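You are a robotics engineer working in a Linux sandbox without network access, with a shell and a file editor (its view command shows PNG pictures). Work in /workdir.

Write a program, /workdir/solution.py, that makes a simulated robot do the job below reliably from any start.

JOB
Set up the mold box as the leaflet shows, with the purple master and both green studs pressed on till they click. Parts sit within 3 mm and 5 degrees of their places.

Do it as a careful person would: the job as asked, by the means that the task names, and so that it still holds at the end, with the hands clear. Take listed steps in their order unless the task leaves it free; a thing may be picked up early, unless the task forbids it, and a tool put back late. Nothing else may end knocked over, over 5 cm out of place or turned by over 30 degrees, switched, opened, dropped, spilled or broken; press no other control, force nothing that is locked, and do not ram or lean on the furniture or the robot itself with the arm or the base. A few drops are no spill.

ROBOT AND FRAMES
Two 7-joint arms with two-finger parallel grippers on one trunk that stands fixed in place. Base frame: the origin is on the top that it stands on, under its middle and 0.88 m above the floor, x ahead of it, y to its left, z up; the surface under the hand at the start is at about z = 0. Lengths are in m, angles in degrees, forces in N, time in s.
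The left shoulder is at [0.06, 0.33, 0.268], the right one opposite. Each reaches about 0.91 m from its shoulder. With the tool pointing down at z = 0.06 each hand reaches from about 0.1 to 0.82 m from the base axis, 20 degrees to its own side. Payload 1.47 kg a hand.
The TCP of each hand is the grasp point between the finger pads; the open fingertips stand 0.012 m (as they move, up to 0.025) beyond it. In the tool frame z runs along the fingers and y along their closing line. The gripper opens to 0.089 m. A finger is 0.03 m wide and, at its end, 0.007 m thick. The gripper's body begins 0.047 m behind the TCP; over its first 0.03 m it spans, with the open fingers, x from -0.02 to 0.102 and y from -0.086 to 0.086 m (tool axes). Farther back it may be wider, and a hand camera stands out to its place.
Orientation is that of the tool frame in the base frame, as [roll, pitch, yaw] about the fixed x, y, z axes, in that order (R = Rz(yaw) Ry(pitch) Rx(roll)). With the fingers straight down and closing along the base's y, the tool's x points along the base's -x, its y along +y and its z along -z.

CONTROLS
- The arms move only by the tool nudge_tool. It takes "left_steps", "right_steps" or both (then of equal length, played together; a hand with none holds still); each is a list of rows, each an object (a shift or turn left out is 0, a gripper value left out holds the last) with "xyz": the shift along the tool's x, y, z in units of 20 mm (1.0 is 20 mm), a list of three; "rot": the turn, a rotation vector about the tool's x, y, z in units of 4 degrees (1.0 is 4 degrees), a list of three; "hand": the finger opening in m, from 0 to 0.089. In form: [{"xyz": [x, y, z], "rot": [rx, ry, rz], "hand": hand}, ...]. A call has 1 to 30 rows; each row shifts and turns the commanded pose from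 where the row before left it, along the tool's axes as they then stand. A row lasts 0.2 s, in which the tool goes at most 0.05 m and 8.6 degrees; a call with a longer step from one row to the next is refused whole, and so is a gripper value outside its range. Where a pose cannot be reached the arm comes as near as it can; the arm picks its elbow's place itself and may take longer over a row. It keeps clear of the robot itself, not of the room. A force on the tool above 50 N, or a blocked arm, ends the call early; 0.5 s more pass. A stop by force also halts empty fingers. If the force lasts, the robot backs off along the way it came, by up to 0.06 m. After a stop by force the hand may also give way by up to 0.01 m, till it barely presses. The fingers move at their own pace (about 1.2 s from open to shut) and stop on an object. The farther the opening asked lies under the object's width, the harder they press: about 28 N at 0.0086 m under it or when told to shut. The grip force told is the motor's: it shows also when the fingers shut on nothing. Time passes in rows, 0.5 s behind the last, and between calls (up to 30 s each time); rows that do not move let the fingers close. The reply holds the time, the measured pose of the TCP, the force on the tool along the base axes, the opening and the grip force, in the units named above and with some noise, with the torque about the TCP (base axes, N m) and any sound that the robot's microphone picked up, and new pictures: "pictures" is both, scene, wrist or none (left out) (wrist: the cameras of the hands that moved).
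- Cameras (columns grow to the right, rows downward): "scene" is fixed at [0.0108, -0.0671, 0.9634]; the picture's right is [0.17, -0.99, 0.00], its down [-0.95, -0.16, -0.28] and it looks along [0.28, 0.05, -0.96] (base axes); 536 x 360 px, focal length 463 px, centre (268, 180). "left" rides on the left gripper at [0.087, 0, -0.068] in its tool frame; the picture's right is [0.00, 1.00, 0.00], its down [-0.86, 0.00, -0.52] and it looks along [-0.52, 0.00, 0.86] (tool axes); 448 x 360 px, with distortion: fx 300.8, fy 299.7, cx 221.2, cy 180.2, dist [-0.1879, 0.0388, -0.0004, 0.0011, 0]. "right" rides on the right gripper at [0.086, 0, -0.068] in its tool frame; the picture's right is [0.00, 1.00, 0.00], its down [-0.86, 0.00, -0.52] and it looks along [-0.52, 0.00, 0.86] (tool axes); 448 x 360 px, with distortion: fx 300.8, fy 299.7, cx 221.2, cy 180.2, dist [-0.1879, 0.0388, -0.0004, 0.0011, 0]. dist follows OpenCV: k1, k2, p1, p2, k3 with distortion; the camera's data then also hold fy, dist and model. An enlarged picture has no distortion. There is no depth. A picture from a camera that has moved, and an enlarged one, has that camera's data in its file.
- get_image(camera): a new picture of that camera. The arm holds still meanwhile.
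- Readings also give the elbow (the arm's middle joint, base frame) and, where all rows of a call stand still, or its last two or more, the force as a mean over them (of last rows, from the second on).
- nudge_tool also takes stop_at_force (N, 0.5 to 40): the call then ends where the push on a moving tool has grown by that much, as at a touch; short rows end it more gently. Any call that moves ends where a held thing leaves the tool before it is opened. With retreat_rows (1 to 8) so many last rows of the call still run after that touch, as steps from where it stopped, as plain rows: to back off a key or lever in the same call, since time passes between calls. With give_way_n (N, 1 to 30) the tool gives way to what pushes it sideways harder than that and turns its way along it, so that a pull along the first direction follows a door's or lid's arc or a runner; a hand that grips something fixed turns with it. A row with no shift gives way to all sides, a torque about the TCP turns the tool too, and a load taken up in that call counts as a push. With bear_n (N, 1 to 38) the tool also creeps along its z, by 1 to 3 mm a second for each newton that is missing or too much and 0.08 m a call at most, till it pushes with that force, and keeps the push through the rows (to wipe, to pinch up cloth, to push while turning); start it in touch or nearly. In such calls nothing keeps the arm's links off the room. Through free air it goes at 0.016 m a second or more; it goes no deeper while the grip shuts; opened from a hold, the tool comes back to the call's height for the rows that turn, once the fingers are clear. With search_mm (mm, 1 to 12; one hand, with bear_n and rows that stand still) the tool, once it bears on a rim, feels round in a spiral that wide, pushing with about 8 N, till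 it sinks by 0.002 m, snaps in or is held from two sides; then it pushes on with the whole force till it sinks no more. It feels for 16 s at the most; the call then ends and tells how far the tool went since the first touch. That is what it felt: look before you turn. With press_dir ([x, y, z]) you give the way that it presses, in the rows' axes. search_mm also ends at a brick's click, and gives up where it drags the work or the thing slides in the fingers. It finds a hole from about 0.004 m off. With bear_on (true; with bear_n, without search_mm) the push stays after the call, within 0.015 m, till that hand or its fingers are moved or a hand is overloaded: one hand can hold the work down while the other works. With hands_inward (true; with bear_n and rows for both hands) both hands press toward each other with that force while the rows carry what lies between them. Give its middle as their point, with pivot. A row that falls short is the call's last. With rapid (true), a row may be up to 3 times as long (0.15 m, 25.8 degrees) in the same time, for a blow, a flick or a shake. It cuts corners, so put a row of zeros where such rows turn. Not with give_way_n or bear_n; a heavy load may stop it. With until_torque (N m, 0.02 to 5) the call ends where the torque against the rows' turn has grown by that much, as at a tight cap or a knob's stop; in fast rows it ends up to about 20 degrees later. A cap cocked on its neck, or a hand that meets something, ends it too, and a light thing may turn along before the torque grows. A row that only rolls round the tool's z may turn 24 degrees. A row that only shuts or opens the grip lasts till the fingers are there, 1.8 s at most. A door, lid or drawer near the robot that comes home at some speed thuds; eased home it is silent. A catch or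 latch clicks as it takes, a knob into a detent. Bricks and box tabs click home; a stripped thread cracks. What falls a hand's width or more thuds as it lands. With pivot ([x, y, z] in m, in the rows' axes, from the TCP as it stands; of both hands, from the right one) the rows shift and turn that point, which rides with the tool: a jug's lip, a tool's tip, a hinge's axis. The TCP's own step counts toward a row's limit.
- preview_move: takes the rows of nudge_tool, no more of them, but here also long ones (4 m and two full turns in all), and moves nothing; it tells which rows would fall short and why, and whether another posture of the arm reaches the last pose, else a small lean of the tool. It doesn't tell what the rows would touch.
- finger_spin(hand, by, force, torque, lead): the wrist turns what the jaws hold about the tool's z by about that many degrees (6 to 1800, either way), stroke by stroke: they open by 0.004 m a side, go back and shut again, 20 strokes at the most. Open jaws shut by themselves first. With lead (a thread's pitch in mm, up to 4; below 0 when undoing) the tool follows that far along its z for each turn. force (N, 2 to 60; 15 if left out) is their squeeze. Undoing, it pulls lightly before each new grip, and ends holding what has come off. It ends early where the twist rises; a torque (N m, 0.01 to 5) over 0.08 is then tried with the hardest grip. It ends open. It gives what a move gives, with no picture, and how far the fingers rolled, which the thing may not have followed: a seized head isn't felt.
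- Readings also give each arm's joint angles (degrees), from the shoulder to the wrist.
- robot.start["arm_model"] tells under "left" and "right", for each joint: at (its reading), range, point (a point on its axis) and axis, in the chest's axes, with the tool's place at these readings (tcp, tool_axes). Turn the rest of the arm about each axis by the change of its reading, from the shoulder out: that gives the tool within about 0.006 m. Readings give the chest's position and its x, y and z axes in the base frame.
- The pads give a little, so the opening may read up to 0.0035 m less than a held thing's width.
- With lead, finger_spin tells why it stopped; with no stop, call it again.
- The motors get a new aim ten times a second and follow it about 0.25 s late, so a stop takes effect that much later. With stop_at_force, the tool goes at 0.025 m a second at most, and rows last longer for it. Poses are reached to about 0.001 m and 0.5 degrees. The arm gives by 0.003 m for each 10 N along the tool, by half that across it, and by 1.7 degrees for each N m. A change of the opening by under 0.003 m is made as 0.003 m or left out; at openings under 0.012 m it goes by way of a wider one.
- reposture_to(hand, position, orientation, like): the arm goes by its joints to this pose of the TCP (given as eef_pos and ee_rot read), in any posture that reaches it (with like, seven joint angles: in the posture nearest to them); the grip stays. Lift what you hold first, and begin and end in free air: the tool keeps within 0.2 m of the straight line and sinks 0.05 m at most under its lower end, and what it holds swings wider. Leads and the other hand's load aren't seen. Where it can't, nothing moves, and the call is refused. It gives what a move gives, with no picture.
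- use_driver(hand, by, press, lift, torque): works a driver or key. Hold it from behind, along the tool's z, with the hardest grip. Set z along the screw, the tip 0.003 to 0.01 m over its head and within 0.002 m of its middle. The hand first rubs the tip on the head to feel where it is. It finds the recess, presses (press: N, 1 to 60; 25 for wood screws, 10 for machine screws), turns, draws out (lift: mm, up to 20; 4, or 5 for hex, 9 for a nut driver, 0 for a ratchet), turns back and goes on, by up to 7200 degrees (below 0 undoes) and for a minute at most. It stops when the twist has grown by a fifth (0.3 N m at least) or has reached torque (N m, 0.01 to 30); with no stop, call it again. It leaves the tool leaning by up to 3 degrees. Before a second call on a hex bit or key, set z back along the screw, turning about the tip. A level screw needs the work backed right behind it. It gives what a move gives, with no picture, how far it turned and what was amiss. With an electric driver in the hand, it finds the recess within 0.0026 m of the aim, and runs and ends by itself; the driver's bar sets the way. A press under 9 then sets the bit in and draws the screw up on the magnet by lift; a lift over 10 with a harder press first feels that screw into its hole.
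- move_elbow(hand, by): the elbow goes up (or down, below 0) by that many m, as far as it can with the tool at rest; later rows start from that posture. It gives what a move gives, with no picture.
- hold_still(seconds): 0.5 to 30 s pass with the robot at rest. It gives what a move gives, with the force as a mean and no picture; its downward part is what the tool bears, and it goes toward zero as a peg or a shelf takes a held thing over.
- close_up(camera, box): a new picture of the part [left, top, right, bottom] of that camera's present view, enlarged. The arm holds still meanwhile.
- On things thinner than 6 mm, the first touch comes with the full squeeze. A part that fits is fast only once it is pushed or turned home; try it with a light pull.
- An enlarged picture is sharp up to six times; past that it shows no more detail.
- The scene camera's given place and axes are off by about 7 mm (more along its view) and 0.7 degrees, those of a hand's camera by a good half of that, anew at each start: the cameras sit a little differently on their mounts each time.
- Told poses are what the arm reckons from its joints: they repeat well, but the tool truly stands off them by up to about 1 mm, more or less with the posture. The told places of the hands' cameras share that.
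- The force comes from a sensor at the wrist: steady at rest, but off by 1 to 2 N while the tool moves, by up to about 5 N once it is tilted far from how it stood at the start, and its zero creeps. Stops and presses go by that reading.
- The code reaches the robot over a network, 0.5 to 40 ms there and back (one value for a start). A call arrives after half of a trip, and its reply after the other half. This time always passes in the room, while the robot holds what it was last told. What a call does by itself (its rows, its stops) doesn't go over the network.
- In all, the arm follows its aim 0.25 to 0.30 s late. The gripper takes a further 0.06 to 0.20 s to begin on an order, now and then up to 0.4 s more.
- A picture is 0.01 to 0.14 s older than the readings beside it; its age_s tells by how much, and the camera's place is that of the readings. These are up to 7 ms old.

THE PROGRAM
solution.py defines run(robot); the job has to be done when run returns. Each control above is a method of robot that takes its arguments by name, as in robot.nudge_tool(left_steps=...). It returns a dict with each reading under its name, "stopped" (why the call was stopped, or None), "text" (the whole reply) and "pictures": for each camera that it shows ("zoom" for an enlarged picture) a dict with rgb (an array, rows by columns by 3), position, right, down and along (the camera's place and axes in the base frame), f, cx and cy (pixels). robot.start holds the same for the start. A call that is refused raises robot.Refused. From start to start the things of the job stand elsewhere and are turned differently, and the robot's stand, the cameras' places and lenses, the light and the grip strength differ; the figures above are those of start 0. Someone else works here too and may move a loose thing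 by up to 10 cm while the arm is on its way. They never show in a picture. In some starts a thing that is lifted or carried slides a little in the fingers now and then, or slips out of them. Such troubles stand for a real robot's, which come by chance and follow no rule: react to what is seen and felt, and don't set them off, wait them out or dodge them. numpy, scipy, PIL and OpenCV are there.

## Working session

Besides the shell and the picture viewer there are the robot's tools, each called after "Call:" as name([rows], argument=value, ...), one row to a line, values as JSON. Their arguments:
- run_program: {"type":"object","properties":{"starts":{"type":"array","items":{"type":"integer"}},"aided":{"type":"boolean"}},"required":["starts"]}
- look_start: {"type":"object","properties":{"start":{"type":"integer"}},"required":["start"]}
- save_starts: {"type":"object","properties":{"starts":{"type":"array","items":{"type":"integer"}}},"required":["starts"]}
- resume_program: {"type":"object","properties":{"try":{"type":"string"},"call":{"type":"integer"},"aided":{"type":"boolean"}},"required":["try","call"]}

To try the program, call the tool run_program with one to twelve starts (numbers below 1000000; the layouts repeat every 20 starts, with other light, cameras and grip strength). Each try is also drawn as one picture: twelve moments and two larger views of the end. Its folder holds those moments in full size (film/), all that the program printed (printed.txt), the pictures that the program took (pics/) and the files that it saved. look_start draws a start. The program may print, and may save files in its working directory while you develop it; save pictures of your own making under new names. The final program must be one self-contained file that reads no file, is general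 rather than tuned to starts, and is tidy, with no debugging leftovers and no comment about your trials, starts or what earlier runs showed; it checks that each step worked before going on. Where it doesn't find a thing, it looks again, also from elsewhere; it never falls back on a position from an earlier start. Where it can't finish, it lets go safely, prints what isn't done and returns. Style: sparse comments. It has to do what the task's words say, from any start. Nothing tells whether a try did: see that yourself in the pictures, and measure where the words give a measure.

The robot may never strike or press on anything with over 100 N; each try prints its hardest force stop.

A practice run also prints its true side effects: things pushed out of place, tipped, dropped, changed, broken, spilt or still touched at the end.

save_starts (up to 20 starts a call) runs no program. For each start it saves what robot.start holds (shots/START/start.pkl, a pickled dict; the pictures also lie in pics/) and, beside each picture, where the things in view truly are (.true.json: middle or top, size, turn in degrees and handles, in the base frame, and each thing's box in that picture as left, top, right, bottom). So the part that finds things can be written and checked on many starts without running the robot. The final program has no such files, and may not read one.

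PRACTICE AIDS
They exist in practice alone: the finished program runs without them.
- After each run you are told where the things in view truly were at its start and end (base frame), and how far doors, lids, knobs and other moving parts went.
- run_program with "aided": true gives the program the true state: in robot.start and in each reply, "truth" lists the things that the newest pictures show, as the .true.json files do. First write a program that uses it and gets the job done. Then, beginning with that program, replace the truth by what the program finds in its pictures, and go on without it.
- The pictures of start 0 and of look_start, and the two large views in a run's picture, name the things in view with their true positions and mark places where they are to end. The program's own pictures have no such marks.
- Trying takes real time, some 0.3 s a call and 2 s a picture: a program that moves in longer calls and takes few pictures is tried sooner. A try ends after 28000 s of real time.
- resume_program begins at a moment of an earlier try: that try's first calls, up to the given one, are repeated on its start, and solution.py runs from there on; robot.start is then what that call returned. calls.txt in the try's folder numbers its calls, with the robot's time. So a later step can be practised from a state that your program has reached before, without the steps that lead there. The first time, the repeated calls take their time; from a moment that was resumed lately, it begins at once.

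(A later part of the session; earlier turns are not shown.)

```bash
cd /workdir/dev; cat src/1_geometry.py src/2_arm.py
```

```text
"""Sets up the mold box: master, both studs, blue walls, orange walls, in the leaflet's order."""
import contextlib
import copy
import itertools
import math

import cv2
import numpy as np
from scipy.optimize import least_squares
from scipy.sparse.csgraph import dijkstra
from scipy.spatial.transform import Rotation

BOARD_HALF = np.array([0.1, 0.29])
BOARD_TOP = 0.009
BASE_HALF = 0.066
BASE_HEIGHT = 0.018
GROOVE_DEPTH = 0.006
PIN_HEIGHT = 0.008
CLUTTER_TOP = 0.078
HALF = {'master': (0.019, 0.019, 0.014), 'stud': (0.007, 0.007, 0.009),
        'blue': (0.06, 0.003, 0.027), 'orange': (0.06, 0.003, 0.027)}
COUNT = {'master': 1, 'stud': 2, 'blue': 2, 'orange': 2}
WALLS = ('blue', 'orange')
NAMES = {'master': 'master', 'stud': 'stud', 'blue': 'blue wall', 'orange': 'orange wall'}
TIP_HEIGHT = {'master': 0.012, 'stud': 0.0025, 'blue': 0.03, 'orange': 0.03}
# Along and across a wall.
FEELING = 0.001 * np.array([(0, 0), (0, 2), (0, -2), (0, 0), (2.5, 0), (-2.5, 0), (0, 3.5), (0, -3.5), (0, 0), (5, 0), (-5, 0), (0, 0)])
# In the base's frame: origin in the middle of its top, x toward a blue dot.
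DOTS = np.array([[0.055, 0, 0], [0, 0.055, 0], [-0.055, 0, 0], [0, -0.055, 0]])
STUD_PINS = ((0.025, -0.025), (-0.025, 0.025))
BY_FACES = 0.02  # openings under this hold a wall by its faces
CAMERA = np.array([0.087, 0, -0.068])
SIGHT_ANGLE = 24


class Setback(Exception):
    """A step went wrong and may be tried again."""


class Unreachable(Setback):
    """No safe posture or way was found; nothing has moved."""


class Slipped(Setback):
    def __init__(self, arm, part):
        super().__init__(f'the {NAMES[part.kind]} slipped out of the fingers')
        self.arm, self.part = arm, part


class GiveUp(Exception):
    """The job cannot be finished."""


def turn(axis, degrees):
    return Rotation.from_euler(axis, degrees, degrees=True).as_matrix()


def pose(p=(0, 0, 0), R=np.eye(3)):
    T = np.eye(4)
    T[:3, :3], T[:3, 3] = R, p
    return T


def level(x, y, z, yaw=0.0):
    return pose((x, y, z), turn('z', yaw))


PLAN = ([('master', level(0, 0, HALF['master'][2]))] + [('stud', level(x, y, HALF['stud'][2])) for x, y in STUD_PINS]
        + [('blue', level(x, 0, HALF['blue'][2] - GROOVE_DEPTH, 90)) for x in (0.04, -0.04)]
        + [('orange', level(0, y, HALF['orange'][2] - GROOVE_DEPTH)) for y in (0.04, -0.04)])


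def nudged(values):
    return pose(values[:3], Rotation.from_rotvec(values[3:]).as_matrix())


def moved(T, shift):
    return pose(T[:3, 3] + shift, T[:3, :3])


def at_height(T, z):
    return pose((T[0, 3], T[1, 3], z), T[:3, :3])


def carry(T, points):
    return np.asarray(points) @ T[:3, :3].T + T[:3, 3]


def azimuth(v):
    return math.degrees(math.atan2(v[1], v[0]))


def angle_between(a, b):
    return math.degrees(math.atan2(np.linalg.norm(np.cross(a, b)), np.dot(a, b)))


def tilt_of(T):
    return angle_between(T[:3, 2], (0, 0, 1))


def wrap(degrees, period=360):
    return (degrees + period / 2) % period - period / 2


def tool_at(point, heading, tilt=0.0, offset=(0, 0, 0)):
    """Tool pose that has `offset` at `point`; the camera faces `heading` and rises with `tilt`."""
    R = turn('z', heading + 180) @ turn('y', tilt) @ np.diag([-1.0, 1.0, -1.0])
    return pose(np.asarray(point) - R @ offset, R)


def tip_reach(opening):
    return -0.0299 + math.sqrt(0.055 ** 2 - (opening / 2 - 0.009) ** 2)


def pad_hold(corners, width):
    """How far within the pads' edges the worse contact lies, for a part's corners in the tool's frame."""
    contacts = np.array([corners[y > y.max() - 0.0002].mean(0) for y in (corners[:, 1], -corners[:, 1])])
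    return min(tip_reach(width) - contacts[:, 2].max(), 0.015 - np.abs(contacts[:, 0]).max())


def finger_spheres(opening):
    tip, side, rows = tip_reach(opening), opening / 2, []
    for back, r, n in ((0.0035, 0.0035, 5), (0.011, 0.005, 4), (0.02, 0.006, 3), (0.03, 0.007, 3), (0.04, 0.009, 2)):
        rows += [(x, side + r, tip - back, r) for x in np.linspace(r - 0.015, 0.015 - r, n)]
    rows += [(x, side + y, tip - 0.001, 0.001) for x in (-0.014, 0.014) for y in (0.001, 0.006)]
    for x in (-0.007, 0.007):
        rows += [(x, side + 0.013, tip - 0.048, 0.012), (x, side + 0.024, tip - 0.061, 0.013),
                 (x, 0.6 * side + 0.035, -0.065, 0.016)]
    return np.vstack([rows, np.multiply(rows, [1, -1, 1, 1])])


BODY_SPHERES = np.array([[0, 0.022, -0.077, 0.031], [0, -0.022, -0.077, 0.031], [0, 0, -0.115, 0.048],
                         [-0.035, 0, -0.1, 0.028], [0.088, 0, -0.075, 0.028], [0.055, 0, -0.1, 0.025]])


def solid(T, half, rounding=0.0):
    return T, np.array(half, float), rounding


def block(frame, x, y, z):
    low, high = np.transpose([x, y, z])
    return solid(frame @ pose((low + high) / 2), (high - low) / 2)


def post(x, y, top, radius):
    return solid(pose((x, y, top / 2)), (radius, radius, top / 2), radius)


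def distance(solids, points):
    """Signed distance from each point to the nearest of some boxes with rounded upright edges."""
    if not solids:
        return np.ones(points.shape[:-1])
    frames, half, rounding = (np.array(column) for column in zip(*solids))
    axes = frames[:, :3, :3]
    local = (points.reshape(-1, 3) @ np.hstack(axes)).reshape(-1, len(solids), 3)
    q = np.abs(local - np.einsum('sj,sjk->sk', frames[:, :3, 3], axes)) - half
    x, y, z = q[..., 0] + rounding, q[..., 1] + rounding, q[..., 2]
    side = np.hypot(np.maximum(x, 0), np.maximum(y, 0)) + np.minimum(np.maximum(x, y), 0) - rounding
    d = np.hypot(np.maximum(side, 0), np.maximum(z, 0)) + np.minimum(np.maximum(side, z), 0)
    return d.min(1).reshape(points.shape[:-1])


def sphere_gap(solids, spheres, T=np.eye(4)):
    return np.min(distance(solids, carry(T, spheres[:, :3])) - spheres[:, 3])


STAND = [post(0, 0, 1.2, 0.03), post(0, 0, 0.07, 0.057), block(pose(), (0, 0.062), (-0.022, 0.022), (0, 0.125)),
         block(pose(), (-0.1, 0.1), (-0.13, 0.13), (0.78, 1.2)), post(0.06, 0.33, 0.25, 0.066), post(0.06, -0.33, 0.25, 0.066)]


def room_solids(board):
    """Keep-out zones for the leaflet, the machines and the walls round the board."""
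    here = pose((board[0, 3], board[1, 3], 0))
    leaflet = here @ pose((0.121, -0.07, 0), turn('y', 29))
    return [block(leaflet, (0, 0.2), (-0.235, 0.235), (0, 0.32)),
            solid(here @ pose((0.183, 0.22, 0)), (0.073, 0.077, 0.072), 0.045),
            solid(here @ pose((0.183, 0.22, 0)), (0.046, 0.05, 0.096), 0.035),
            block(here, (0.04, 0.27), (-0.58, -0.297), (0, 0.103)),
            block(here, (0.005, 0.1), (-0.5, -0.36), (0, 0.04)),
            block(here, (0.0, 0.3), (0.35, 0.6), (0, 0.05)),
            block(here, (0.03, 0.3), (0.38, 0.6), (0, 0.395)),
            block(here, (0.225, 1), (-2, 2), (0.42, 2)),
            block(here, (-1, 1), (0.522, 1), (-1, 2)), block(here, (0.385, 1), (-2, 2), (-1, 2))]


def outline_points(kind):
    """Points whose convex hull is the part, about its middle, with z toward its top."""
    x, y, z = HALF[kind]
    if kind in WALLS:
        bevel = 0.002
        return np.array([(i * a, j * y, h) for i in (-1, 1) for j in (-1, 1) for a, h in ((x, -z), (x, z - bevel), (x - bevel, z))])
    edge = 0.005
    arc = np.linspace(0, np.pi / 2, 7)
    rings = [(x, -z)] + list(zip(x - edge + edge * np.cos(arc), z - edge + edge * np.sin(arc)))
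    around = np.linspace(0, 2 * np.pi, 40, endpoint=False)
    return np.array([(r * math.cos(a), r * math.sin(a), h) for r, h in rings for a in around])


OUTLINES = {kind: outline_points(kind) for kind in HALF}


class Part:
    def __init__(self, kind, T):
        self.kind, self.T, self.seat, self.drift = kind, T, None, 0.0
        self.failed_grasps, self.tries = [], 0

    @property
    def p(self):
        return self.T[:3, 3]

    @property
    def bottom(self):
        return carry(self.T, OUTLINES[self.kind])[:, 2].min()

    @property
    def upright(self):
        return tilt_of(self.T) < (15 if self.kind in WALLS else 8)

    @property
    def astray(self):
        """Whether a wall is neither in its seat nor standing on the board."""
        return self.kind in WALLS and self.seat is None and not (self.upright and self.bottom < BOARD_TOP + 0.006)

    def sit(self, base, seat, drift=0.0):
        """Counts the part as in its seat, off by `drift` along its groove."""
        self.T, self.seat, self.drift = base @ seat @ pose((drift, 0, 0)), seat, drift

    def solid(self):
        return solid(self.T, HALF[self.kind], 0 if self.kind in WALLS else HALF[self.kind][0])

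    def spheres(self, T):
        if self.kind in WALLS:
            return np.array([(*carry(T, (x, 0, z)), 0.009) for x in np.linspace(-0.053, 0.053, 6) for z in (-0.02, 0.02)])
        return np.array([(*T[:3, 3], 1.15 * max(HALF[self.kind]))])


def footing(part):
    """How far the part is from resting on the table, the board, the base or what is seated on that."""
    top = BOARD_TOP + BASE_HEIGHT
    higher = np.array([0, 1, 2]) * HALF['blue'][2] - GROOVE_DEPTH if part.kind in WALLS else []
    return min(np.r_[0, BOARD_TOP, top + np.r_[0, 2 * HALF['master'][2], higher]] - part.bottom, key=abs)


def squared(R, axis, wanted):
    """R after the least turn that brings `axis` onto `wanted`."""
    return Rotation.align_vectors([wanted], [axis])[0].as_matrix() @ R


def settled(part):
    """A measured pose, with the tilt and height that the part's support leaves it."""
    R = part.T[:3, :3]
    for axis in R.T[1:] if part.kind in WALLS else R.T[2:]:
        if abs(axis[2]) > 0.988:
            R = squared(R, axis, (0, 0, axis[2]))
        elif abs(axis[2]) < 0.15 and part.kind not in WALLS:
            R = squared(R, axis, axis * (1, 1, 0))
    miss = footing(Part(part.kind, pose(part.p, R)))
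    return pose(part.p + (0, 0, miss if abs(miss) < 0.003 else 0), R)


def between_pads(kind, T, opening):
    """A part's pose in the tool's frame once the pads have centred and squared it."""
    R = T[:3, :3]
    axis = R[:, 1] if kind in WALLS and opening < BY_FACES else R[:, 2]
    if kind not in WALLS:
        R = squared(R, axis, axis * ((0, 1, 0) if abs(axis[1]) > 0.7 else (1, 0, 1)))
    elif opening < BY_FACES or abs(axis[1]) > 0.99:
        R = squared(R, axis, axis * (0, 1, 0))
    return pose(T[:3, 3] * (1, 0, 1), R)


def spin(axis, angles):
    K = np.cross(np.eye(3), axis)
    return np.eye(3) + np.sin(angles)[:, None, None] * K + (1 - np.cos(angles))[:, None, None] * (K @ K)


class Chain:
    """Kinematics of one arm, for many postures at once."""
    PLAIN = np.radians([[-110, -96, -120, 20, -136, -2, -180], [150, 90, 120, 182, 136, 165, 180]])

    def __init__(self, model, chest):
        self.at = np.radians(model['at'])
        low, high = np.radians(model['range']).T
        self.low, self.high = np.maximum(low, self.PLAIN[0]), np.minimum(high, self.PLAIN[1])
        self.points = carry(chest, model['point'])
        self.axes = np.array(model['axis']) @ chest[:3, :3].T
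        self.axes /= np.linalg.norm(self.axes, axis=1, keepdims=True)
        self.tool = chest @ pose(model['tcp'], Rotation.from_matrix(np.transpose(model['tool_axes'])).as_matrix())

    def forward(self, q):
        R, t = np.eye(3)[None], np.zeros((len(q), 3))
        points, axes = np.empty((2, len(q), 7, 3))
        for i in range(7):
            points[:, i], axes[:, i] = R @ self.points[i] + t, R @ self.axes[i]
            R = R @ spin(self.axes[i], q[:, i] - self.at[i])
            t = points[:, i] - R @ self.points[i]
        T = np.tile(np.eye(4), (len(q), 1, 1))
        T[:, :3, :3], T[:, :3, 3] = R, t
        return points, axes, T @ self.tool

    def solve(self, q, goal, rounds):
        """Postures near q that reach the goals, and how freely the tool can move there (below 0: not reached)."""
        for _ in range(rounds):
            points, axes, T = self.forward(q)
            twist = Rotation.from_matrix(goal[:, :3, :3] @ T[:, :3, :3].transpose(0, 2, 1)).as_rotvec()
            error = np.hstack([goal[:, :3, 3] - T[:, :3, 3], 0.2 * twist])
            J = np.concatenate([np.cross(axes, T[:, None, :3, 3] - points), 0.2 * axes], 2)
            gram = J.transpose(0, 2, 1) @ J
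            step = (J @ np.linalg.solve(gram + 1e-4 * np.eye(6), error[..., None]))[..., 0]
            q = q + step / np.maximum(1, np.abs(step).max(1, keepdims=True) / 0.5)
        ease = np.sqrt(np.abs(np.linalg.eigvalsh(gram)[:, 0]))
        return q, np.where(np.linalg.norm(error, axis=1) < 5e-4, ease, -1)

    def margin(self, q):
        return np.degrees(np.minimum(q - self.low, self.high - q).min(1))

    def spheres(self, q, tool_spheres):
        """Centres and radii of spheres that cover the arm: five at the shoulder, thirteen to the wrist, then the hand's."""
        P, A, T = self.forward(q)
        shoulder, elbow, wrist = P[:, 1], P[:, 3], P[:, 4]
        along = A[:, 4] * np.sign(np.sum(A[:, 4] * (wrist - elbow), 1, keepdims=True))
        links = [(shoulder + d * A[:, 1], 0.062) for d in (-0.04, 0.04)]
        links += [(shoulder + t * (P[:, 2] - shoulder), 0.062) for t in (0, 0.33, 0.66, 1)]
        for side in (-1, 1):
            links += [(elbow + side * 0.05 * A[:, 3], 0.068), (wrist - 0.27 * along + side * 0.05 * A[:, 3], 0.062)]
            links += [(wrist - 0.08 * along + side * 0.045 * A[:, 5], 0.044), (wrist + side * 0.04 * A[:, 5], 0.052)]
        links += [(wrist - d * along, 0.052) for d in (0.25, 0.2, 0.15, 0)]
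        links += [(T[:, :3, 3] - d * T[:, :3, 2], 0.05) for d in (0.16, 0.2, 0.245)]
        tool = tool_spheres[:, :3] @ T[:, :3, :3].transpose(0, 2, 1) + T[:, None, :3, 3]
        centres = np.concatenate([np.stack([c for c, _ in links], 1), tool], 1)
        return centres, np.r_[[r for _, r in links], tool_spheres[:, 3]]


class Link:
    """The line to the robot; keeps the newest readings and counts the parts heard to click home."""

    def __init__(self, robot):
        self.robot, self.readings, self.clicks = robot, robot.start, 0

    def call(self, name, **arguments):
        try:
            reply = getattr(self.robot, name)(**arguments)
        except self.robot.Refused as refusal:
            raise Unreachable(f'{name} was refused: {refusal}') from None
        if 'left_eef_pos' in reply:
            self.readings = reply
        heard = str(reply.get('heard'))
        self.clicks += heard.count('snap') - heard.count('pop')
        return reply


class Arm:
    SEEDS = np.radians([[-30, -50, -60, 70, -120, 10, -170], [110, 50, 60, 165, 120, 110, 170]])
    EFFORT = np.array([1.1, 1.4, 1.1, 1.1, 0.8, 0.8, 0.25])
    REST = np.radians([0, -40, 0, 80, 0, 100, -150])

    def __init__(self, link, side):
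        start = link.readings
        chest = pose(start['chest position'], Rotation.from_matrix(np.transpose(start['chest axes'])).as_matrix())
        self.link, self.side, self.chain = link, side, Chain(start['arm_model'][side], chest)
        self.aim = self.pose
        # Folded tight, an arm swings its elbow out by itself, and the left one stands next to a wall.
        self.walled = side == 'left'
        self.mount, self.gains, self.calibrated = pose(), None, False
        self.held, self.in_hand = None, None
        self.other = None
        self.random = np.random.default_rng(1)

    def reading(self, name):
        return self.link.readings[f'{self.side}_{name}']

    @property
    def pose(self):
        return pose(self.reading('eef_pos'), turn('xyz', self.reading('ee_rot')))

    @property
    def joints(self):
        return np.radians(self.reading('joint angles'))

    @property
    def opening(self):
        return self.reading('grip_width')

    def command(self, name, **arguments):
        reply = self.link.call(name, **arguments)
        if self.held and ('left the tool' in (reply['stopped'] or '') or self.opening < 0.002):
            part, self.held, self.aim = self.held, None, self.pose
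            raise Slipped(self, part)
        return reply

    def nudge(self, rows, **options):
        return self.command('nudge_tool', **{f'{self.side}_steps': rows}, **options)

    def tool_spheres(self, opening=None):
        rows = [BODY_SPHERES, finger_spheres(self.opening if opening is None else opening)]
        if self.held:
            sag = 0.012 if self.held.kind in WALLS else 0
            rows.append(self.held.spheres(moved(self.in_hand, (0, 0, sag))))
        return np.vstack(rows)

    def clearance(self, q, solids, tool_spheres, other_q):
        centres, radii = self.chain.spheres(q, tool_spheres)
        others, other_radii = self.other.chain.spheres(other_q[None], self.other.tool_spheres()[::3])
        room = distance(solids, centres[:, 4:]) - radii[4:]
        across = np.linalg.norm(centres[:, :, None] - others[0], axis=-1) - radii[:, None] - other_radii - 0.01
        own = np.linalg.norm(centres[:, 18:, None] - centres[:, None, :5], axis=-1) - radii[18:, None] - radii[:5]
        return np.minimum.reduce([room.min(1), across.min((1, 2)), own.min((1, 2))])

    def postures(self, paths, solids, other_q, tries=14):
        """For each path of tool poses, the best posture to begin it in and that posture's merit."""
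        goals = np.repeat(np.array(paths), tries, 0)
        seeds = self.random.uniform(*self.SEEDS, (len(goals), 7))
        seeds[::tries] = self.joints
        first, _ = self.chain.solve(seeds, goals[:, 0], 25)
        middle = (self.chain.low + self.chain.high) / 2
        q = first = (first - middle + np.pi) % (2 * np.pi) - np.pi + middle
        gap, margin, ease, fold = np.full((4, len(q)), [[0.035], [25.0], [0.06], [0.0]])
        for i in range(goals.shape[1]):
            q, freedom = self.chain.solve(q, goals[:, i], 6)
            gap = np.minimum(gap, self.clearance(q, solids, BODY_SPHERES, other_q))
            margin, ease = np.minimum(margin, self.chain.margin(q)), np.minimum(ease, freedom)
            fold = np.maximum(fold, np.degrees(q[:, 3]) - 166)
        merit = gap / 0.035 + margin / 50 + ease / 0.12 - 0.15 * np.linalg.norm((first - self.joints) * self.EFFORT, axis=1)
        merit -= 0.5 * np.maximum(0, np.abs(first[:, 2]) - 1.2) + 0.5 * np.maximum(0, np.abs(first[:, 0] - 0.7) - 1.3)
        merit -= 0.3 * self.walled * fold + 2 * np.maximum(0, -1.05 - first[:, 1])
        merit = np.where((gap > 0.003) & (margin > 4) & (ease > 0.015), merit, -np.inf).reshape(len(paths), tries)
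        best = merit.argmax(1) + tries * np.arange(len(paths))
        return first[best], merit.max(1)

    def route(self, goal, solids):
        """Postures to pass through, from a lazily checked random road map."""
        start, tool_spheres = self.joints, self.tool_spheres()

        def gap(q):
            return self.clearance(q, solids, tool_spheres, self.other.joints)

        need = min(0.015, gap(np.array([start, goal])).min() - 0.003)
        between = np.linspace(start, goal, 5).repeat(4, 0)
        higher = self.chain.forward(between)[2]
        higher[:, 2, 3] = np.maximum(higher[:, 2, 3], higher[[0, -1], 2, 3].min()) + np.tile([0.012, 0.03, 0.07, 0.14], 5)
        raised = self.chain.solve(between, higher, 8)[0]
        flattest = max(-0.6, higher[:, 2, 2].max() + 0.1)
        for count, spread in ((0, 0), (60, 0.25), (120, 0.5), (200, 0.9)):
            nodes = start + self.random.random((count, 1)) * (goal - start) + self.random.normal(0, spread, (count, 7))
            nodes = np.vstack([raised, nodes[self.chain.forward(nodes)[2][:, 2, 2] < flattest]])
            nodes = np.vstack([start, goal, nodes[(self.chain.margin(nodes) > 6) & (gap(nodes) > need + 0.004)]])
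            cost = np.linalg.norm((nodes[:, None] - nodes) * self.EFFORT, axis=-1) + 0.15
            checked = set()
            for _ in range(150):
                before = dijkstra(cost, indices=1, return_predecessors=True)[1]
                if before[0] < 0:
                    break
                way = [0]
                while way[-1] != 1:
                    way.append(before[way[-1]])
                for a, b in zip(way, way[1:]):
                    steps = 3 + int(np.abs(nodes[a] - nodes[b]).max() / 0.06)
                    if (a, b) not in checked and gap(np.linspace(nodes[a], nodes[b], steps)).min() < need:
                        cost[a, b] = cost[b, a] = np.inf
                        break
                    checked.add((a, b))
                else:
                    return nodes[way]
        raise Unreachable(f'no free way for the {self.side} arm')

    def travel(self, goal, solids, T=None):
        way = self.route(goal, solids)
        # A move by the joints shakes a stud that is not held by its sides.
        shaky = self.held is not None and self.held.kind == 'stud' and self.opening > 2 * HALF['stud'][0] + 0.001
        stops = []
        for a, b in zip(way, way[1:]):
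            legs = 1 + int((3 if shaky else 1) * np.max(np.abs(b - a) / np.radians([45, 35, 45, 45, 70, 60, 130])))
            stops += list(np.linspace(a, b, legs + 1)[1:])
        poses = self.chain.forward(np.array(stops))[2]
        if T is not None:
            poses[-1] = T
        for q, target in zip(stops, poses):
            if shaky:
                self.slide(target, 0.02)
                if np.abs(self.joints - q).max() < 0.35 and np.abs(self.pose - target).max() < 0.02:
                    continue
            angles = Rotation.from_matrix(target[:3, :3]).as_euler('xyz', degrees=True)
            reply = self.command('reposture_to', hand=self.side, position=target[:3, 3].tolist(),
                                 orientation=angles.tolist(), like=np.degrees(q).tolist())
            self.aim = self.pose if reply['stopped'] else target
            if reply['stopped'] or np.abs(self.joints - q).max() > 0.6:
                raise Setback(f"the {self.side} arm did not get there: {reply['stopped']}")

    def preview(self, path):
        """Asks the robot whether it could follow some straight moves from here."""
        shifts = np.diff([T[:3, 3] for T in (self.aim, *path)], axis=0) @ self.aim[:3, :3]
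        rows = [{'xyz': (shift / 0.04).tolist()} for shift in shifts.repeat(2, 0)]
        if rows and 'fall short' in self.link.call('preview_move', **{f'{self.side}_steps': rows})['text']:
            raise Unreachable(f'the {self.side} hand would fall short')

    def slide(self, T, step=0.03, stop=None):
        """Straight move. With `stop` it ends at a touch of that force, and tells whether it did."""
        while True:
            start = self.aim
            shift = T[:3, 3] - start[:3, 3]
            twist = Rotation.from_matrix(start[:3, :3].T @ T[:3, :3]).as_rotvec()
            count = max(1, math.ceil(np.linalg.norm(shift) / step), math.ceil(np.linalg.norm(twist) / 0.12))
            rows, aim = [], start
            for _ in range(min(count, 30)):
                local = aim[:3, :3].T @ shift / count
                rows.append({'xyz': (local / 0.02).tolist(), 'rot': (np.degrees(twist) / count / 4).tolist()})
                aim = aim @ nudged(np.r_[local, twist / count])
            reply = self.nudge(rows, stop_at_force=stop) if stop else self.nudge(rows)
            self.aim = aim
            if reply['stopped']:
                if not stop or 'force' not in reply['stopped']:
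                    self.aim = self.pose
                    raise Setback(f"the {self.side} hand was stopped: {reply['stopped']}")
                done = (self.pose[:3, 3] - start[:3, 3]) @ shift / max(shift @ shift, 1e-9)
                self.aim = moved(aim, start[:3, 3] + done * shift - aim[:3, 3])
                return True
            if count <= 30:
                return False

    def go(self, T, step=0.03, stop=None):
        """Straight move that has to arrive."""
        touched = self.slide(T, step, stop)
        miss = T[:3, 3] - self.pose[:3, 3]
        if not touched and 0.0015 < np.linalg.norm(miss) < 0.015:
            self.aim = moved(self.aim, -miss)
            touched = self.slide(T, step, stop)
        if touched or np.linalg.norm(T[:3, 3] - self.pose[:3, 3]) > 0.004:
            raise Setback(f'the {self.side} hand ' + ('met something on its way' if touched else 'fell short'))

    def rise(self, z, step=0.03):
        if self.aim[2, 3] < z:
            self.slide(at_height(self.aim, z), step)

    def grip(self, opening):
        self.nudge([{'hand': opening}])

    def feel_for_hole(self):
        down = -self.aim[2, :3]
        self.nudge([{'xyz': [0, 0, 0]}] * 3, bear_n=8, search_mm=5, press_dir=down.tolist())
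        self.aim = pose(self.pose[:3, 3], self.aim[:3, :3])

    def look(self, point=None, radius=None):
        """A picture of the hand's camera; with a point, enlarged round it."""
        if point is None:
            picture = self.link.call('get_image', camera=self.side)['pictures'][self.side]
        else:
            lens = self.link.robot.start['pictures'][self.side]
            height, width = lens['rgb'].shape[:2]
            eye = self.pose @ pose(CAMERA, turn('y', -31.2) @ turn('z', 90)) @ self.mount
            local = carry(np.linalg.inv(eye), point)
            u, v = Lens(lens).pixels(local[None])[0]
            half_v = np.clip(lens['f'] * radius / local[2], height / 12, height / 2)
            half_u = half_v * width / height
            u, v = np.clip(u, half_u, width - half_u), np.clip(v, half_v, height - half_v)
            box = [int(round(x)) for x in (u - half_u, v - half_v, u + half_u, v + half_v)]
            picture = self.link.call('close_up', camera=self.side, box=box)['pictures']['zoom']
        if self.gains is None:
            self.gains = white_balance(picture['rgb'])
        return View(picture, self)
```

```bash
cd /workdir/dev; cat src/4_bench.py
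```

```text
class Bench:
    """What is known of the work place, and the moves that look at it."""

    def __init__(self, robot):
        self.link = Link(robot)
        self.arms = left, right = Arm(self.link, 'left'), Arm(self.link, 'right')
        left.other, right.other = right, left
        self.arm = right
        self.board, self.base = None, None
        self.base_seen, self.surveyed, self.setbacks = False, False, 0
        self.parts, self.cleats, self.views, self.doubts = [], [], [], []
        self.zones = [block(pose(), (0.47, 1), (-2, 2), (0.42, 2))]

    def resting(self):
        return [part for part in self.parts if all(part is not arm.held for arm in self.arms)]

    def loose(self, kind):
        return [part for part in self.resting() if part.kind == kind and part.seat is None]

    def seated(self, kind):
        return [part for part in self.parts if part.kind == kind and part.seat is not None]

    def room(self):
        return STAND + self.zones

    def make_room(self, part):
        """Moves back the board and the keep-out zones where a part lies in them, as the real things must be behind it."""
        def cleared(T, *shape, most=0.045):
            shifts = np.array([d * turn('z', a)[:, 0] for d in np.arange(0, most, 0.0005) for a in range(0, 360, 30)])
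            corners = carry(part.T, OUTLINES[part.kind]) - shifts[:, None]
            return moved(T, shifts[np.argmax(distance([(T, *shape)], corners).min(1) > 0)]), *shape

        if part.bottom < 0.002:
            self.board = cleared(*solid(self.board, (*BOARD_HALF, BOARD_TOP)), most=0.003)[0]
        self.zones = [cleared(*zone) for zone in room_solids(self.board)]

    def airspace(self):
        high = [part.solid() for part in self.resting() if part.astray]
        return self.room() + high + [block(pose(), (-2, 2), (-2, 2), (-1, CLUTTER_TOP))]

    def things(self, without=None):
        solids = [part.solid() for part in self.resting() if part is not without] + self.cleats
        if self.base is not None:
            solids.append(block(self.base, (-BASE_HALF, BASE_HALF), (-BASE_HALF, BASE_HALF), (-BASE_HEIGHT, 0)))
            solids += [solid(self.base @ pose((x, y, 0)), (0.004, 0.004, PIN_HEIGHT), 0.004) for x, y in ((0, 0), *STUD_PINS)]
        return solids

    def obstacles(self, without=None):
        board = [] if self.board is None else [solid(self.board, (*BOARD_HALF, BOARD_TOP))]
        return self.room() + self.things(without) + board + [block(pose(), (-2, 2), (-2, 2), (-1, 0))]

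    def lift(self, arm):
        """Raises a hand, with what it holds, above everything on the board."""
        spheres = arm.tool_spheres()
        lowest = np.min(carry(arm.aim, spheres[:, :3])[:, 2] - spheres[:, 3])
        if lowest < CLUTTER_TOP + 0.004:
            arm.rise(arm.aim[2, 3] + CLUTTER_TOP + 0.012 - lowest, 0.012)

    def draw_back(self):
        """Takes the hands out from under the shelf."""
        for arm in self.arms:
            if arm.aim[0, 3] > 0.38:
                arm.slide(moved(arm.aim, (0.37 - arm.aim[0, 3], 0, 0)), 0.005, stop=8)

    def park(self, arm):
        if np.abs(arm.joints - arm.REST).max() > 0.3:
            self.lift(arm)
            arm.travel(arm.REST, self.airspace())

    def fitness(self, arm, T, loyalty):
        own_side = np.clip(T[1, 3] / 0.1, -1, 1) * (1 if arm.side == 'left' else -1)
        room_at_base = 1 if self.base is None else np.linalg.norm(self.base[:2, 3] - arm.chain.points[0, :2])
        chance = 1.5 * arm.random.random() * (self.setbacks > 2)
        return 0.15 * own_side + loyalty * (arm is self.arm) - 20 * arm.walled * max(0, 0.31 - room_at_base) + chance

    def reach(self, options, arms=None, loyalty=0.1):
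        """Takes the fittest arm to the start of the best of some (path, bonus) and tells which that is."""
        paths, bonus = [path for path, _ in options], np.array([extra for _, extra in options])
        choices = []
        arms = arms or [arm for arm in self.arms if arm.held] or self.arms
        for arm in arms if options else ():
            postures, merit = arm.postures(paths, self.obstacles(), arm.other.joints if arm.other.held else arm.REST)
            merit = merit + bonus + self.fitness(arm, paths[0][0], loyalty)
            choices += [(merit[i], i, arm, postures[i]) for i in np.flatnonzero(np.isfinite(merit))]
        problem, failed = Unreachable('out of reach'), {arm: [] for arm in arms}
        for _, i, arm, q in sorted(choices, key=lambda choice: -choice[0]):
            T = paths[i][0]
            if len(failed[arm]) > 5 or sum(np.abs(T - F)[:, 2:].max() < 0.03 for F in failed[arm]) > 1:
                continue
            if self.board is not None and not arm.other.held:
                self.park(arm.other)
            self.lift(arm)
            self.arm = arm
            try:
                arm.travel(q, self.airspace(), T)
                arm.preview(paths[i][1:])
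                return i
            except Unreachable as error:
                problem = error
                failed[arm].append(T)
        raise problem

    def overview(self, point, slant=0, headings=(180, 0, 90, -90), arms=None, distance=0.35):
        """A wide picture of a point, along a line that leans by about `slant` toward one of the headings."""
        offset = CAMERA + turn('y', -SIGHT_ANGLE) @ (0, 0, distance)
        self.reach([([tool_at(point, heading, SIGHT_ANGLE - slant - more, offset)], -0.1 * i - more / 30)
                    for i, heading in enumerate(headings) for more in (0, 10)], arms)
        return self.arm.look()

    def in_front(self, point, leeway=0):
        x, y = point[:2] - self.board[:2, 3]
        return x < 0.125 + leeway and -0.44 < y < 0.5

    def over_base(self, point, margin=0.002):
        return self.surveyed and np.abs(carry(np.linalg.inv(self.base), point)[:2]).max() < BASE_HALF + margin

    def guess_wall(self, kind, view, outline, place):
        """Pose of a wall that stands on the board, else a rough one of a wall that has gone astray."""
        planes, (along, length) = view.tangents(outline, place, []), long_axis(view, outline, place[2])
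        if self.over_base(place):
            if len(planes) < 20 or view.share_on(outline, [part for part in self.loose(kind) if part.upright], 1.2) > 0.7:
                return None
            return pose(view.on_plane(view.pixels(place), 0.06)[0], turn('xz', (90, along)))
        if len(planes) < 40 or not 0.1 < length < 0.2:
            return None
        T, misfit = fit_outline(kind, planes, lambda x: level(*(place + (*x[:2], 0)), along + x[2]), (0.02, 0.02, 20))
        return T if misfit < 1.0 else pose(place, turn('xz', (90, along)))

    def note_parts(self, whole):
        """Adds the loose parts that a wide picture shows and forgets those that are gone from their places."""
        for kind, half in HALF.items():
            found, view = [], whole.without(self.seated(kind) if kind in WALLS else [])
            for place, area, outline in view.blobs(kind, BOARD_TOP + half[2]):
                # The foot of the leaflet, whose print has the same colours, counts only in the search for a lost part.
                if not self.in_front(place, 0.035 * (self.surveyed and self.lacking(kind))):
                    continue
                if view.share_on(outline, self.seated(kind), 1.2) > 0.7:
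                    continue
                if kind in WALLS:
                    found.append(self.guess_wall(kind, view, outline, place) if area > 4e-4 else None)
                elif 0.3 < area / (4 * half[0] * half[2]) < 3:
                    higher = view.on_plane(view.pixels(place), place[2] + BASE_HEIGHT)[0]
                    found.append(pose(higher if self.over_base(higher) else place))
            found = [Part(kind, T) for T in found if T is not None]
            for part in self.loose(kind) + ([] if kind in WALLS else self.seated(kind)):
                near = [new for new in found if np.linalg.norm(new.p[:2] - part.p[:2]) < (0.06 if part.astray and new.astray else 0.02)]
                if near:
                    new = min(near, key=lambda new: np.linalg.norm(new.p - part.p))
                    found.remove(new)
                    if part.astray and not new.astray:
                        part.T = new.T
                elif part.seat is None and view.lacks(part, self.things(part)):
                    self.parts.remove(part)
            for new in found:
                if (new.upright and not self.over_base(new.p)) or (self.surveyed and self.lacking(kind)):
                    self.parts.append(new)

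    def note_base(self, view, near=None):
        """Updates the base from a picture and gives the dots found, if any."""
        prior = self.base if near is None else near
        z = BOARD_TOP + BASE_HEIGHT if prior is None else prior[2, 3]
        windows = [(np.r_[view.eye[:2], z], 0.28)]
        if prior is not None:
            windows.insert(0, (prior[:3, 3], 0.085))
        for centre, half in windows:
            dots = [dot for dot in find_dots(view, centre, half) if dot[1][0] < self.board[0, 3] + 0.135]
            guess, matched = match_dots(dots, prior)
            if matched:
                self.place_base(fit_base([(view, matched)], guess)[0])
                return matched
        return None

    def place_base(self, T):
        for part in self.parts:
            if part.seat is not None:
                part.sit(T, part.seat, part.drift)
        self.base, self.base_seen = T, True

    def scan(self, x, y, *how):
        view = self.overview(carry(self.board, (x, y, BOARD_TOP)), *how)
        if not self.base_seen or self.surveyed:
            self.note_base(view)
        if self.arm.calibrated:
            self.note_parts(view)
        return view

    def search(self, found, near):
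        """Looks over the table, place by place, until `found` holds."""
        spots = [(0, 0), (0, 0.24), (0, -0.24), (0, 0.22, 22, (-90, -70, -110)), (0, -0.22, 22, (90, 70, 110)),
                 (-0.1, 0.12), (-0.1, -0.12), (0.04, 0.11, 20), (0.04, -0.11, 20), (-0.05, 0.34), (-0.05, -0.34),
                 (0, 0.3, 15, (90, 45, 135, 0)), (0, -0.3, 15, (-90, -45, -135, 0))]
        spots.sort(key=lambda spot: np.linalg.norm(carry(self.board, (*spot[:2], 0))[:2] - near[:2]))
        for spot in spots:
            if found():
                break
            with contextlib.suppress(Unreachable):
                self.scan(*spot)
        return bool(found())

    def trusted(self, part):
        return part.seat is not None or all(np.linalg.norm(part.p[:2] - place[:2]) > 0.025 for place in self.doubts)

    def lacking(self, kind):
        return sum(part.kind == kind and self.trusted(part) for part in self.parts) < COUNT[kind]

    def all_known(self):
        return not any(map(self.lacking, COUNT))

    def find_board(self):
        self.views = []
        for x, y in ((0.27, -0.06), (0.22, -0.15), (0.3, -0.12)):
            self.views.append(self.overview((x, y, 0), arms=self.arms[1:], distance=0.46))
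            self.board = fit_board(self.views)
            if self.board is not None:
                break
        else:
            raise GiveUp('the board was not found')
        self.zones = room_solids(self.board)
        self.note_base(self.views[-1])
        self.views += [self.scan(0, -0.24), self.scan(0, 0.24)]
        self.board = fit_board(self.views, self.board)

    def find_parts(self):
        self.board = fit_board(self.views, self.board)
        self.zones = room_solids(self.board)
        for view in self.views[-2:]:
            self.note_parts(view)
        for side in (-1, 1):
            self.scan(0, 0.22 * side, 22, [heading * side for heading in (-90, -70, -110)])
        self.search(self.all_known, self.board[:3, 3])
        self.cleats = [solid(at_height(part.T, 0.01), (0.031, 0.0095, 0.01)) for part in self.parts
                       if part.kind in WALLS and part.upright]
        self.surveyed = True

    def need_base(self):
        if not self.search(lambda: self.base_seen, (self.arm.pose if self.base is None else self.base)[:3, 3]):
            raise GiveUp('the base was not found')

    def measure_base(self):
        """Measures the base from where the hand stands and tells whether it is still about where it was."""
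        before = self.base
        self.base_seen = bool(self.note_base(self.arm.look()))
        return self.base_seen and np.linalg.norm(self.base[:3, 3] - before[:3, 3]) < 0.012 and np.abs(self.base - before).max() < 0.15

    def calibrate(self, arm):
        """Finds how the camera truly sits on the hand, from the base's dots seen from all sides."""
        self.need_base()
        sightings = []
        for side, z, aside in ((180, 0.125, -0.035), (90, 0.125, 0.035), (0, 0.125, -0.035), (-90, 0.125, 0.035),
                               (0, 0.23, 0), (180, 0.23, 0)):
            before = self.base
            try:
                self.reach([([tool_at((*before[:2, 3], z), side + d, 0, (0, aside, 0))], -abs(d) / 60)
                            for d in (0, -20, 20, -40, 40)], [arm])
            except Unreachable:
                continue
            view = arm.look()
            matched = self.note_base(view)
            if matched and len(matched) > 1:
                sightings.append((view, matched))
        if len(sightings) < 4:
            self.base_seen = False
            raise Setback('too few views of the base')
        base, mount, misfit = fit_base(sightings, at_height(self.base, BOARD_TOP + BASE_HEIGHT), arm.mount)
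        if misfit > 0.002:
            raise Setback('the base moved while it was measured')
        arm.mount, arm.calibrated = mount, True
        self.place_base(base)

    def outline(self, part, rough=False):
        """An enlarged picture of a part from where the hand stands, with its outline and rough place if it is there."""
        x, y, z = HALF[part.kind]
        alike = [other for other in self.resting() if other.kind == part.kind and other is not part]
        view = self.arm.look(part.p, max(x, z) + (0.045 if rough else 0.018)).without(alike)
        blobs = view.blobs(part.kind, part.p[2], 5)
        place, _, outline = min((blob for blob in blobs if blob[1] > y * z), key=lambda blob: np.linalg.norm(blob[0] - part.p),
                                default=(None, None, None))
        if place is None or np.linalg.norm(place - part.p) > (0.06 if rough or part.kind in WALLS else 0.035):
            return view, None, None
        if part.kind in WALLS:
            # Other things and the sheen cut a wall's patch into pieces.
            outline = np.vstack([outline] + [piece for spot, area, piece in blobs
                                             if area > 2e-5 and view.share_on(piece, [part], 1) > 0.9
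                                             or rough and area > 2e-4 and np.linalg.norm(spot - part.p) < 0.07 and self.in_front(spot)])
            if rough:
                place = view.on_plane(cv2.minAreaRect(outline)[0], part.p[2])[0]
        return view, outline, place

    def lose(self, part):
        self.parts.remove(part)
        if part.astray:
            self.doubts.append(part.p)
        self.note_parts(self.arm.look())
        raise Setback(f'the {NAMES[part.kind]} is not where it was')

    def inspect(self, part):
        """Measures the full pose of a part from two sides."""
        views, outlines, places, wall = [], [], [], part.kind in WALLS
        rough = part.astray or (not wall and self.over_base(part.p, 0.02))
        radius, near = HALF[part.kind][0], 0.16 if wall else max(0.085, 0.128 - part.p[2])
        rim = part.p + np.array([(radius * math.cos(a), radius * math.sin(a), 0) for a in np.arange(0, 6, 0.78)])
        ways = [(h, 0, near, 0) for h in range(0, 360, 15)]
        ways += [(h, *way) for h in range(0, 360, 30) for way in ((-20, near, -0.5), (-35, near + 0.03, -1), (0, near + 0.08, -1))]
        for _ in range(2):
            options = []
            for heading, tilt, back, bonus in ways:
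                T = tool_at(part.p, heading, tilt, (0, 0, back))
                eye = carry(T, CAMERA)
                seen = np.mean(sight_gap(eye, rim, self.things(part)) > 0.002)
                if seen > 0.3 and (not views or angle_between(eye - part.p, views[0].eye - part.p) > 27):
                    options.append(([T], bonus + 3 * seen + self.arm.random.random() * (self.setbacks > 0)))
            self.reach(options, loyalty=1 if views else 0.1)
            view, outline, place = self.outline(part, rough)
            if outline is None:
                self.lose(part)
            part.T = pose(place, part.T[:3, :3])
            views.append(view)
            outlines.append(outline)
            places.append(place)
        if rough or not wall:
            part.T = pose(crossing_point([view.eye for view in views], places), part.T[:3, :3])
        planes = [view.tangents(outline, part.p, self.things(part)) for view, outline in zip(views, outlines)]
        if min(map(len, planes)) < 15:
            self.lose(part)
        planes, flip = np.vstack(planes), turn('x', 180)
        if wall:
            starts = [turn('xz', (roll, azimuth(part.T[:3, 0]) + d)) for roll in (0, -45, 45, 90) for d in (0, -25, 25)]
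        else:
            starts = [np.eye(3), flip] + [turn('yz', (90, a)) for a in range(0, 360, 45)]
        part.T, misfit = fit_free(part.kind, planes, part.p, starts)
        # Where both ends show nearly the same outline, the hole or the slots tell them apart.
        if (tilt_of(part.T) > 40 if wall else abs(tilt_of(part.T) - 90) > 50) and sum(view.shows_inverted(part) for view in views) > 0:
            part.T, misfit = fit_free(part.kind, planes, part.p, [part.T[:3, :3] @ flip])
        if misfit > 1.5 + 0.05 * self.setbacks:
            self.parts.remove(part)
            self.doubts.append(part.p)
            raise Setback(f'that was no {NAMES[part.kind]}')
        part.T = settled(part)
        self.make_room(part)

    def refine(self, part, lengthwise=0.01):
        """Measures a part from where the hand stands and gives the misfit to resting as it did."""
        start, (view, outline, place) = part.T, self.outline(part)
        planes = [] if outline is None else view.tangents(outline, place, self.things(part))
        if len(planes) < 15:
            return np.inf
        frame = turn('z', azimuth(start[:3, 0]))
        turning = 5 if tilt_of(start) > 45 or part.kind in WALLS else 1e-3
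        T, misfit = fit_outline(part.kind, planes, lambda x: pose(start[:3, 3] + frame[:, :2] @ x[:2], turn('z', x[2]) @ start[:3, :3]),
                                (lengthwise, 0.01, turning))
        if np.linalg.norm(T[:3, 3] - start[:3, 3]) > 0.015:
            return np.inf
        part.T = T
        return misfit

    def face_wall(self, part):
        """Takes a camera to the side of a standing wall, where both of its ends show alike."""
        along = azimuth(part.T[:3, 0])
        self.reach([([tool_at((*part.p[:2], 0.165), along + side + d, tilt)], -abs(d) / 40 - abs(tilt) / 30)
                    for side in (90, -90) for d in (0, -25, 25) for tilt in (0, -15, 12)])

    def sits(self, part):
        """Measures a wall against its seat from where the hand stands."""
        misfit = self.refine(part)
        miss = np.linalg.inv(self.base @ part.seat) @ part.T
        along, across, _ = miss[:3, 3]
        part.sit(self.base, part.seat, along if part.kind == 'blue' else 0)
        return misfit < 1.2 and abs(along) < 0.004 and abs(across) < 0.003 and abs(azimuth(miss[:3, 0])) < 3

    def box_is_sound(self):
        """Checks the walls last put in, from a corner or two; one that is amiss counts as loose again."""
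        suspects = self.seated('orange') or self.seated('blue')
        for corner in (45, 135):
            if suspects:
                heading = azimuth(self.base[:3, 0]) + corner
                self.note_base(self.overview(self.base[:3, 3] + (0, 0, 0.02), 20, (heading, heading + 180), distance=0.26))
                suspects = [part for part in suspects if not self.sits(part)]
        for part in suspects:
            print(f'One {NAMES[part.kind]} does not sit right.')
            part.seat = None
        return not suspects
```

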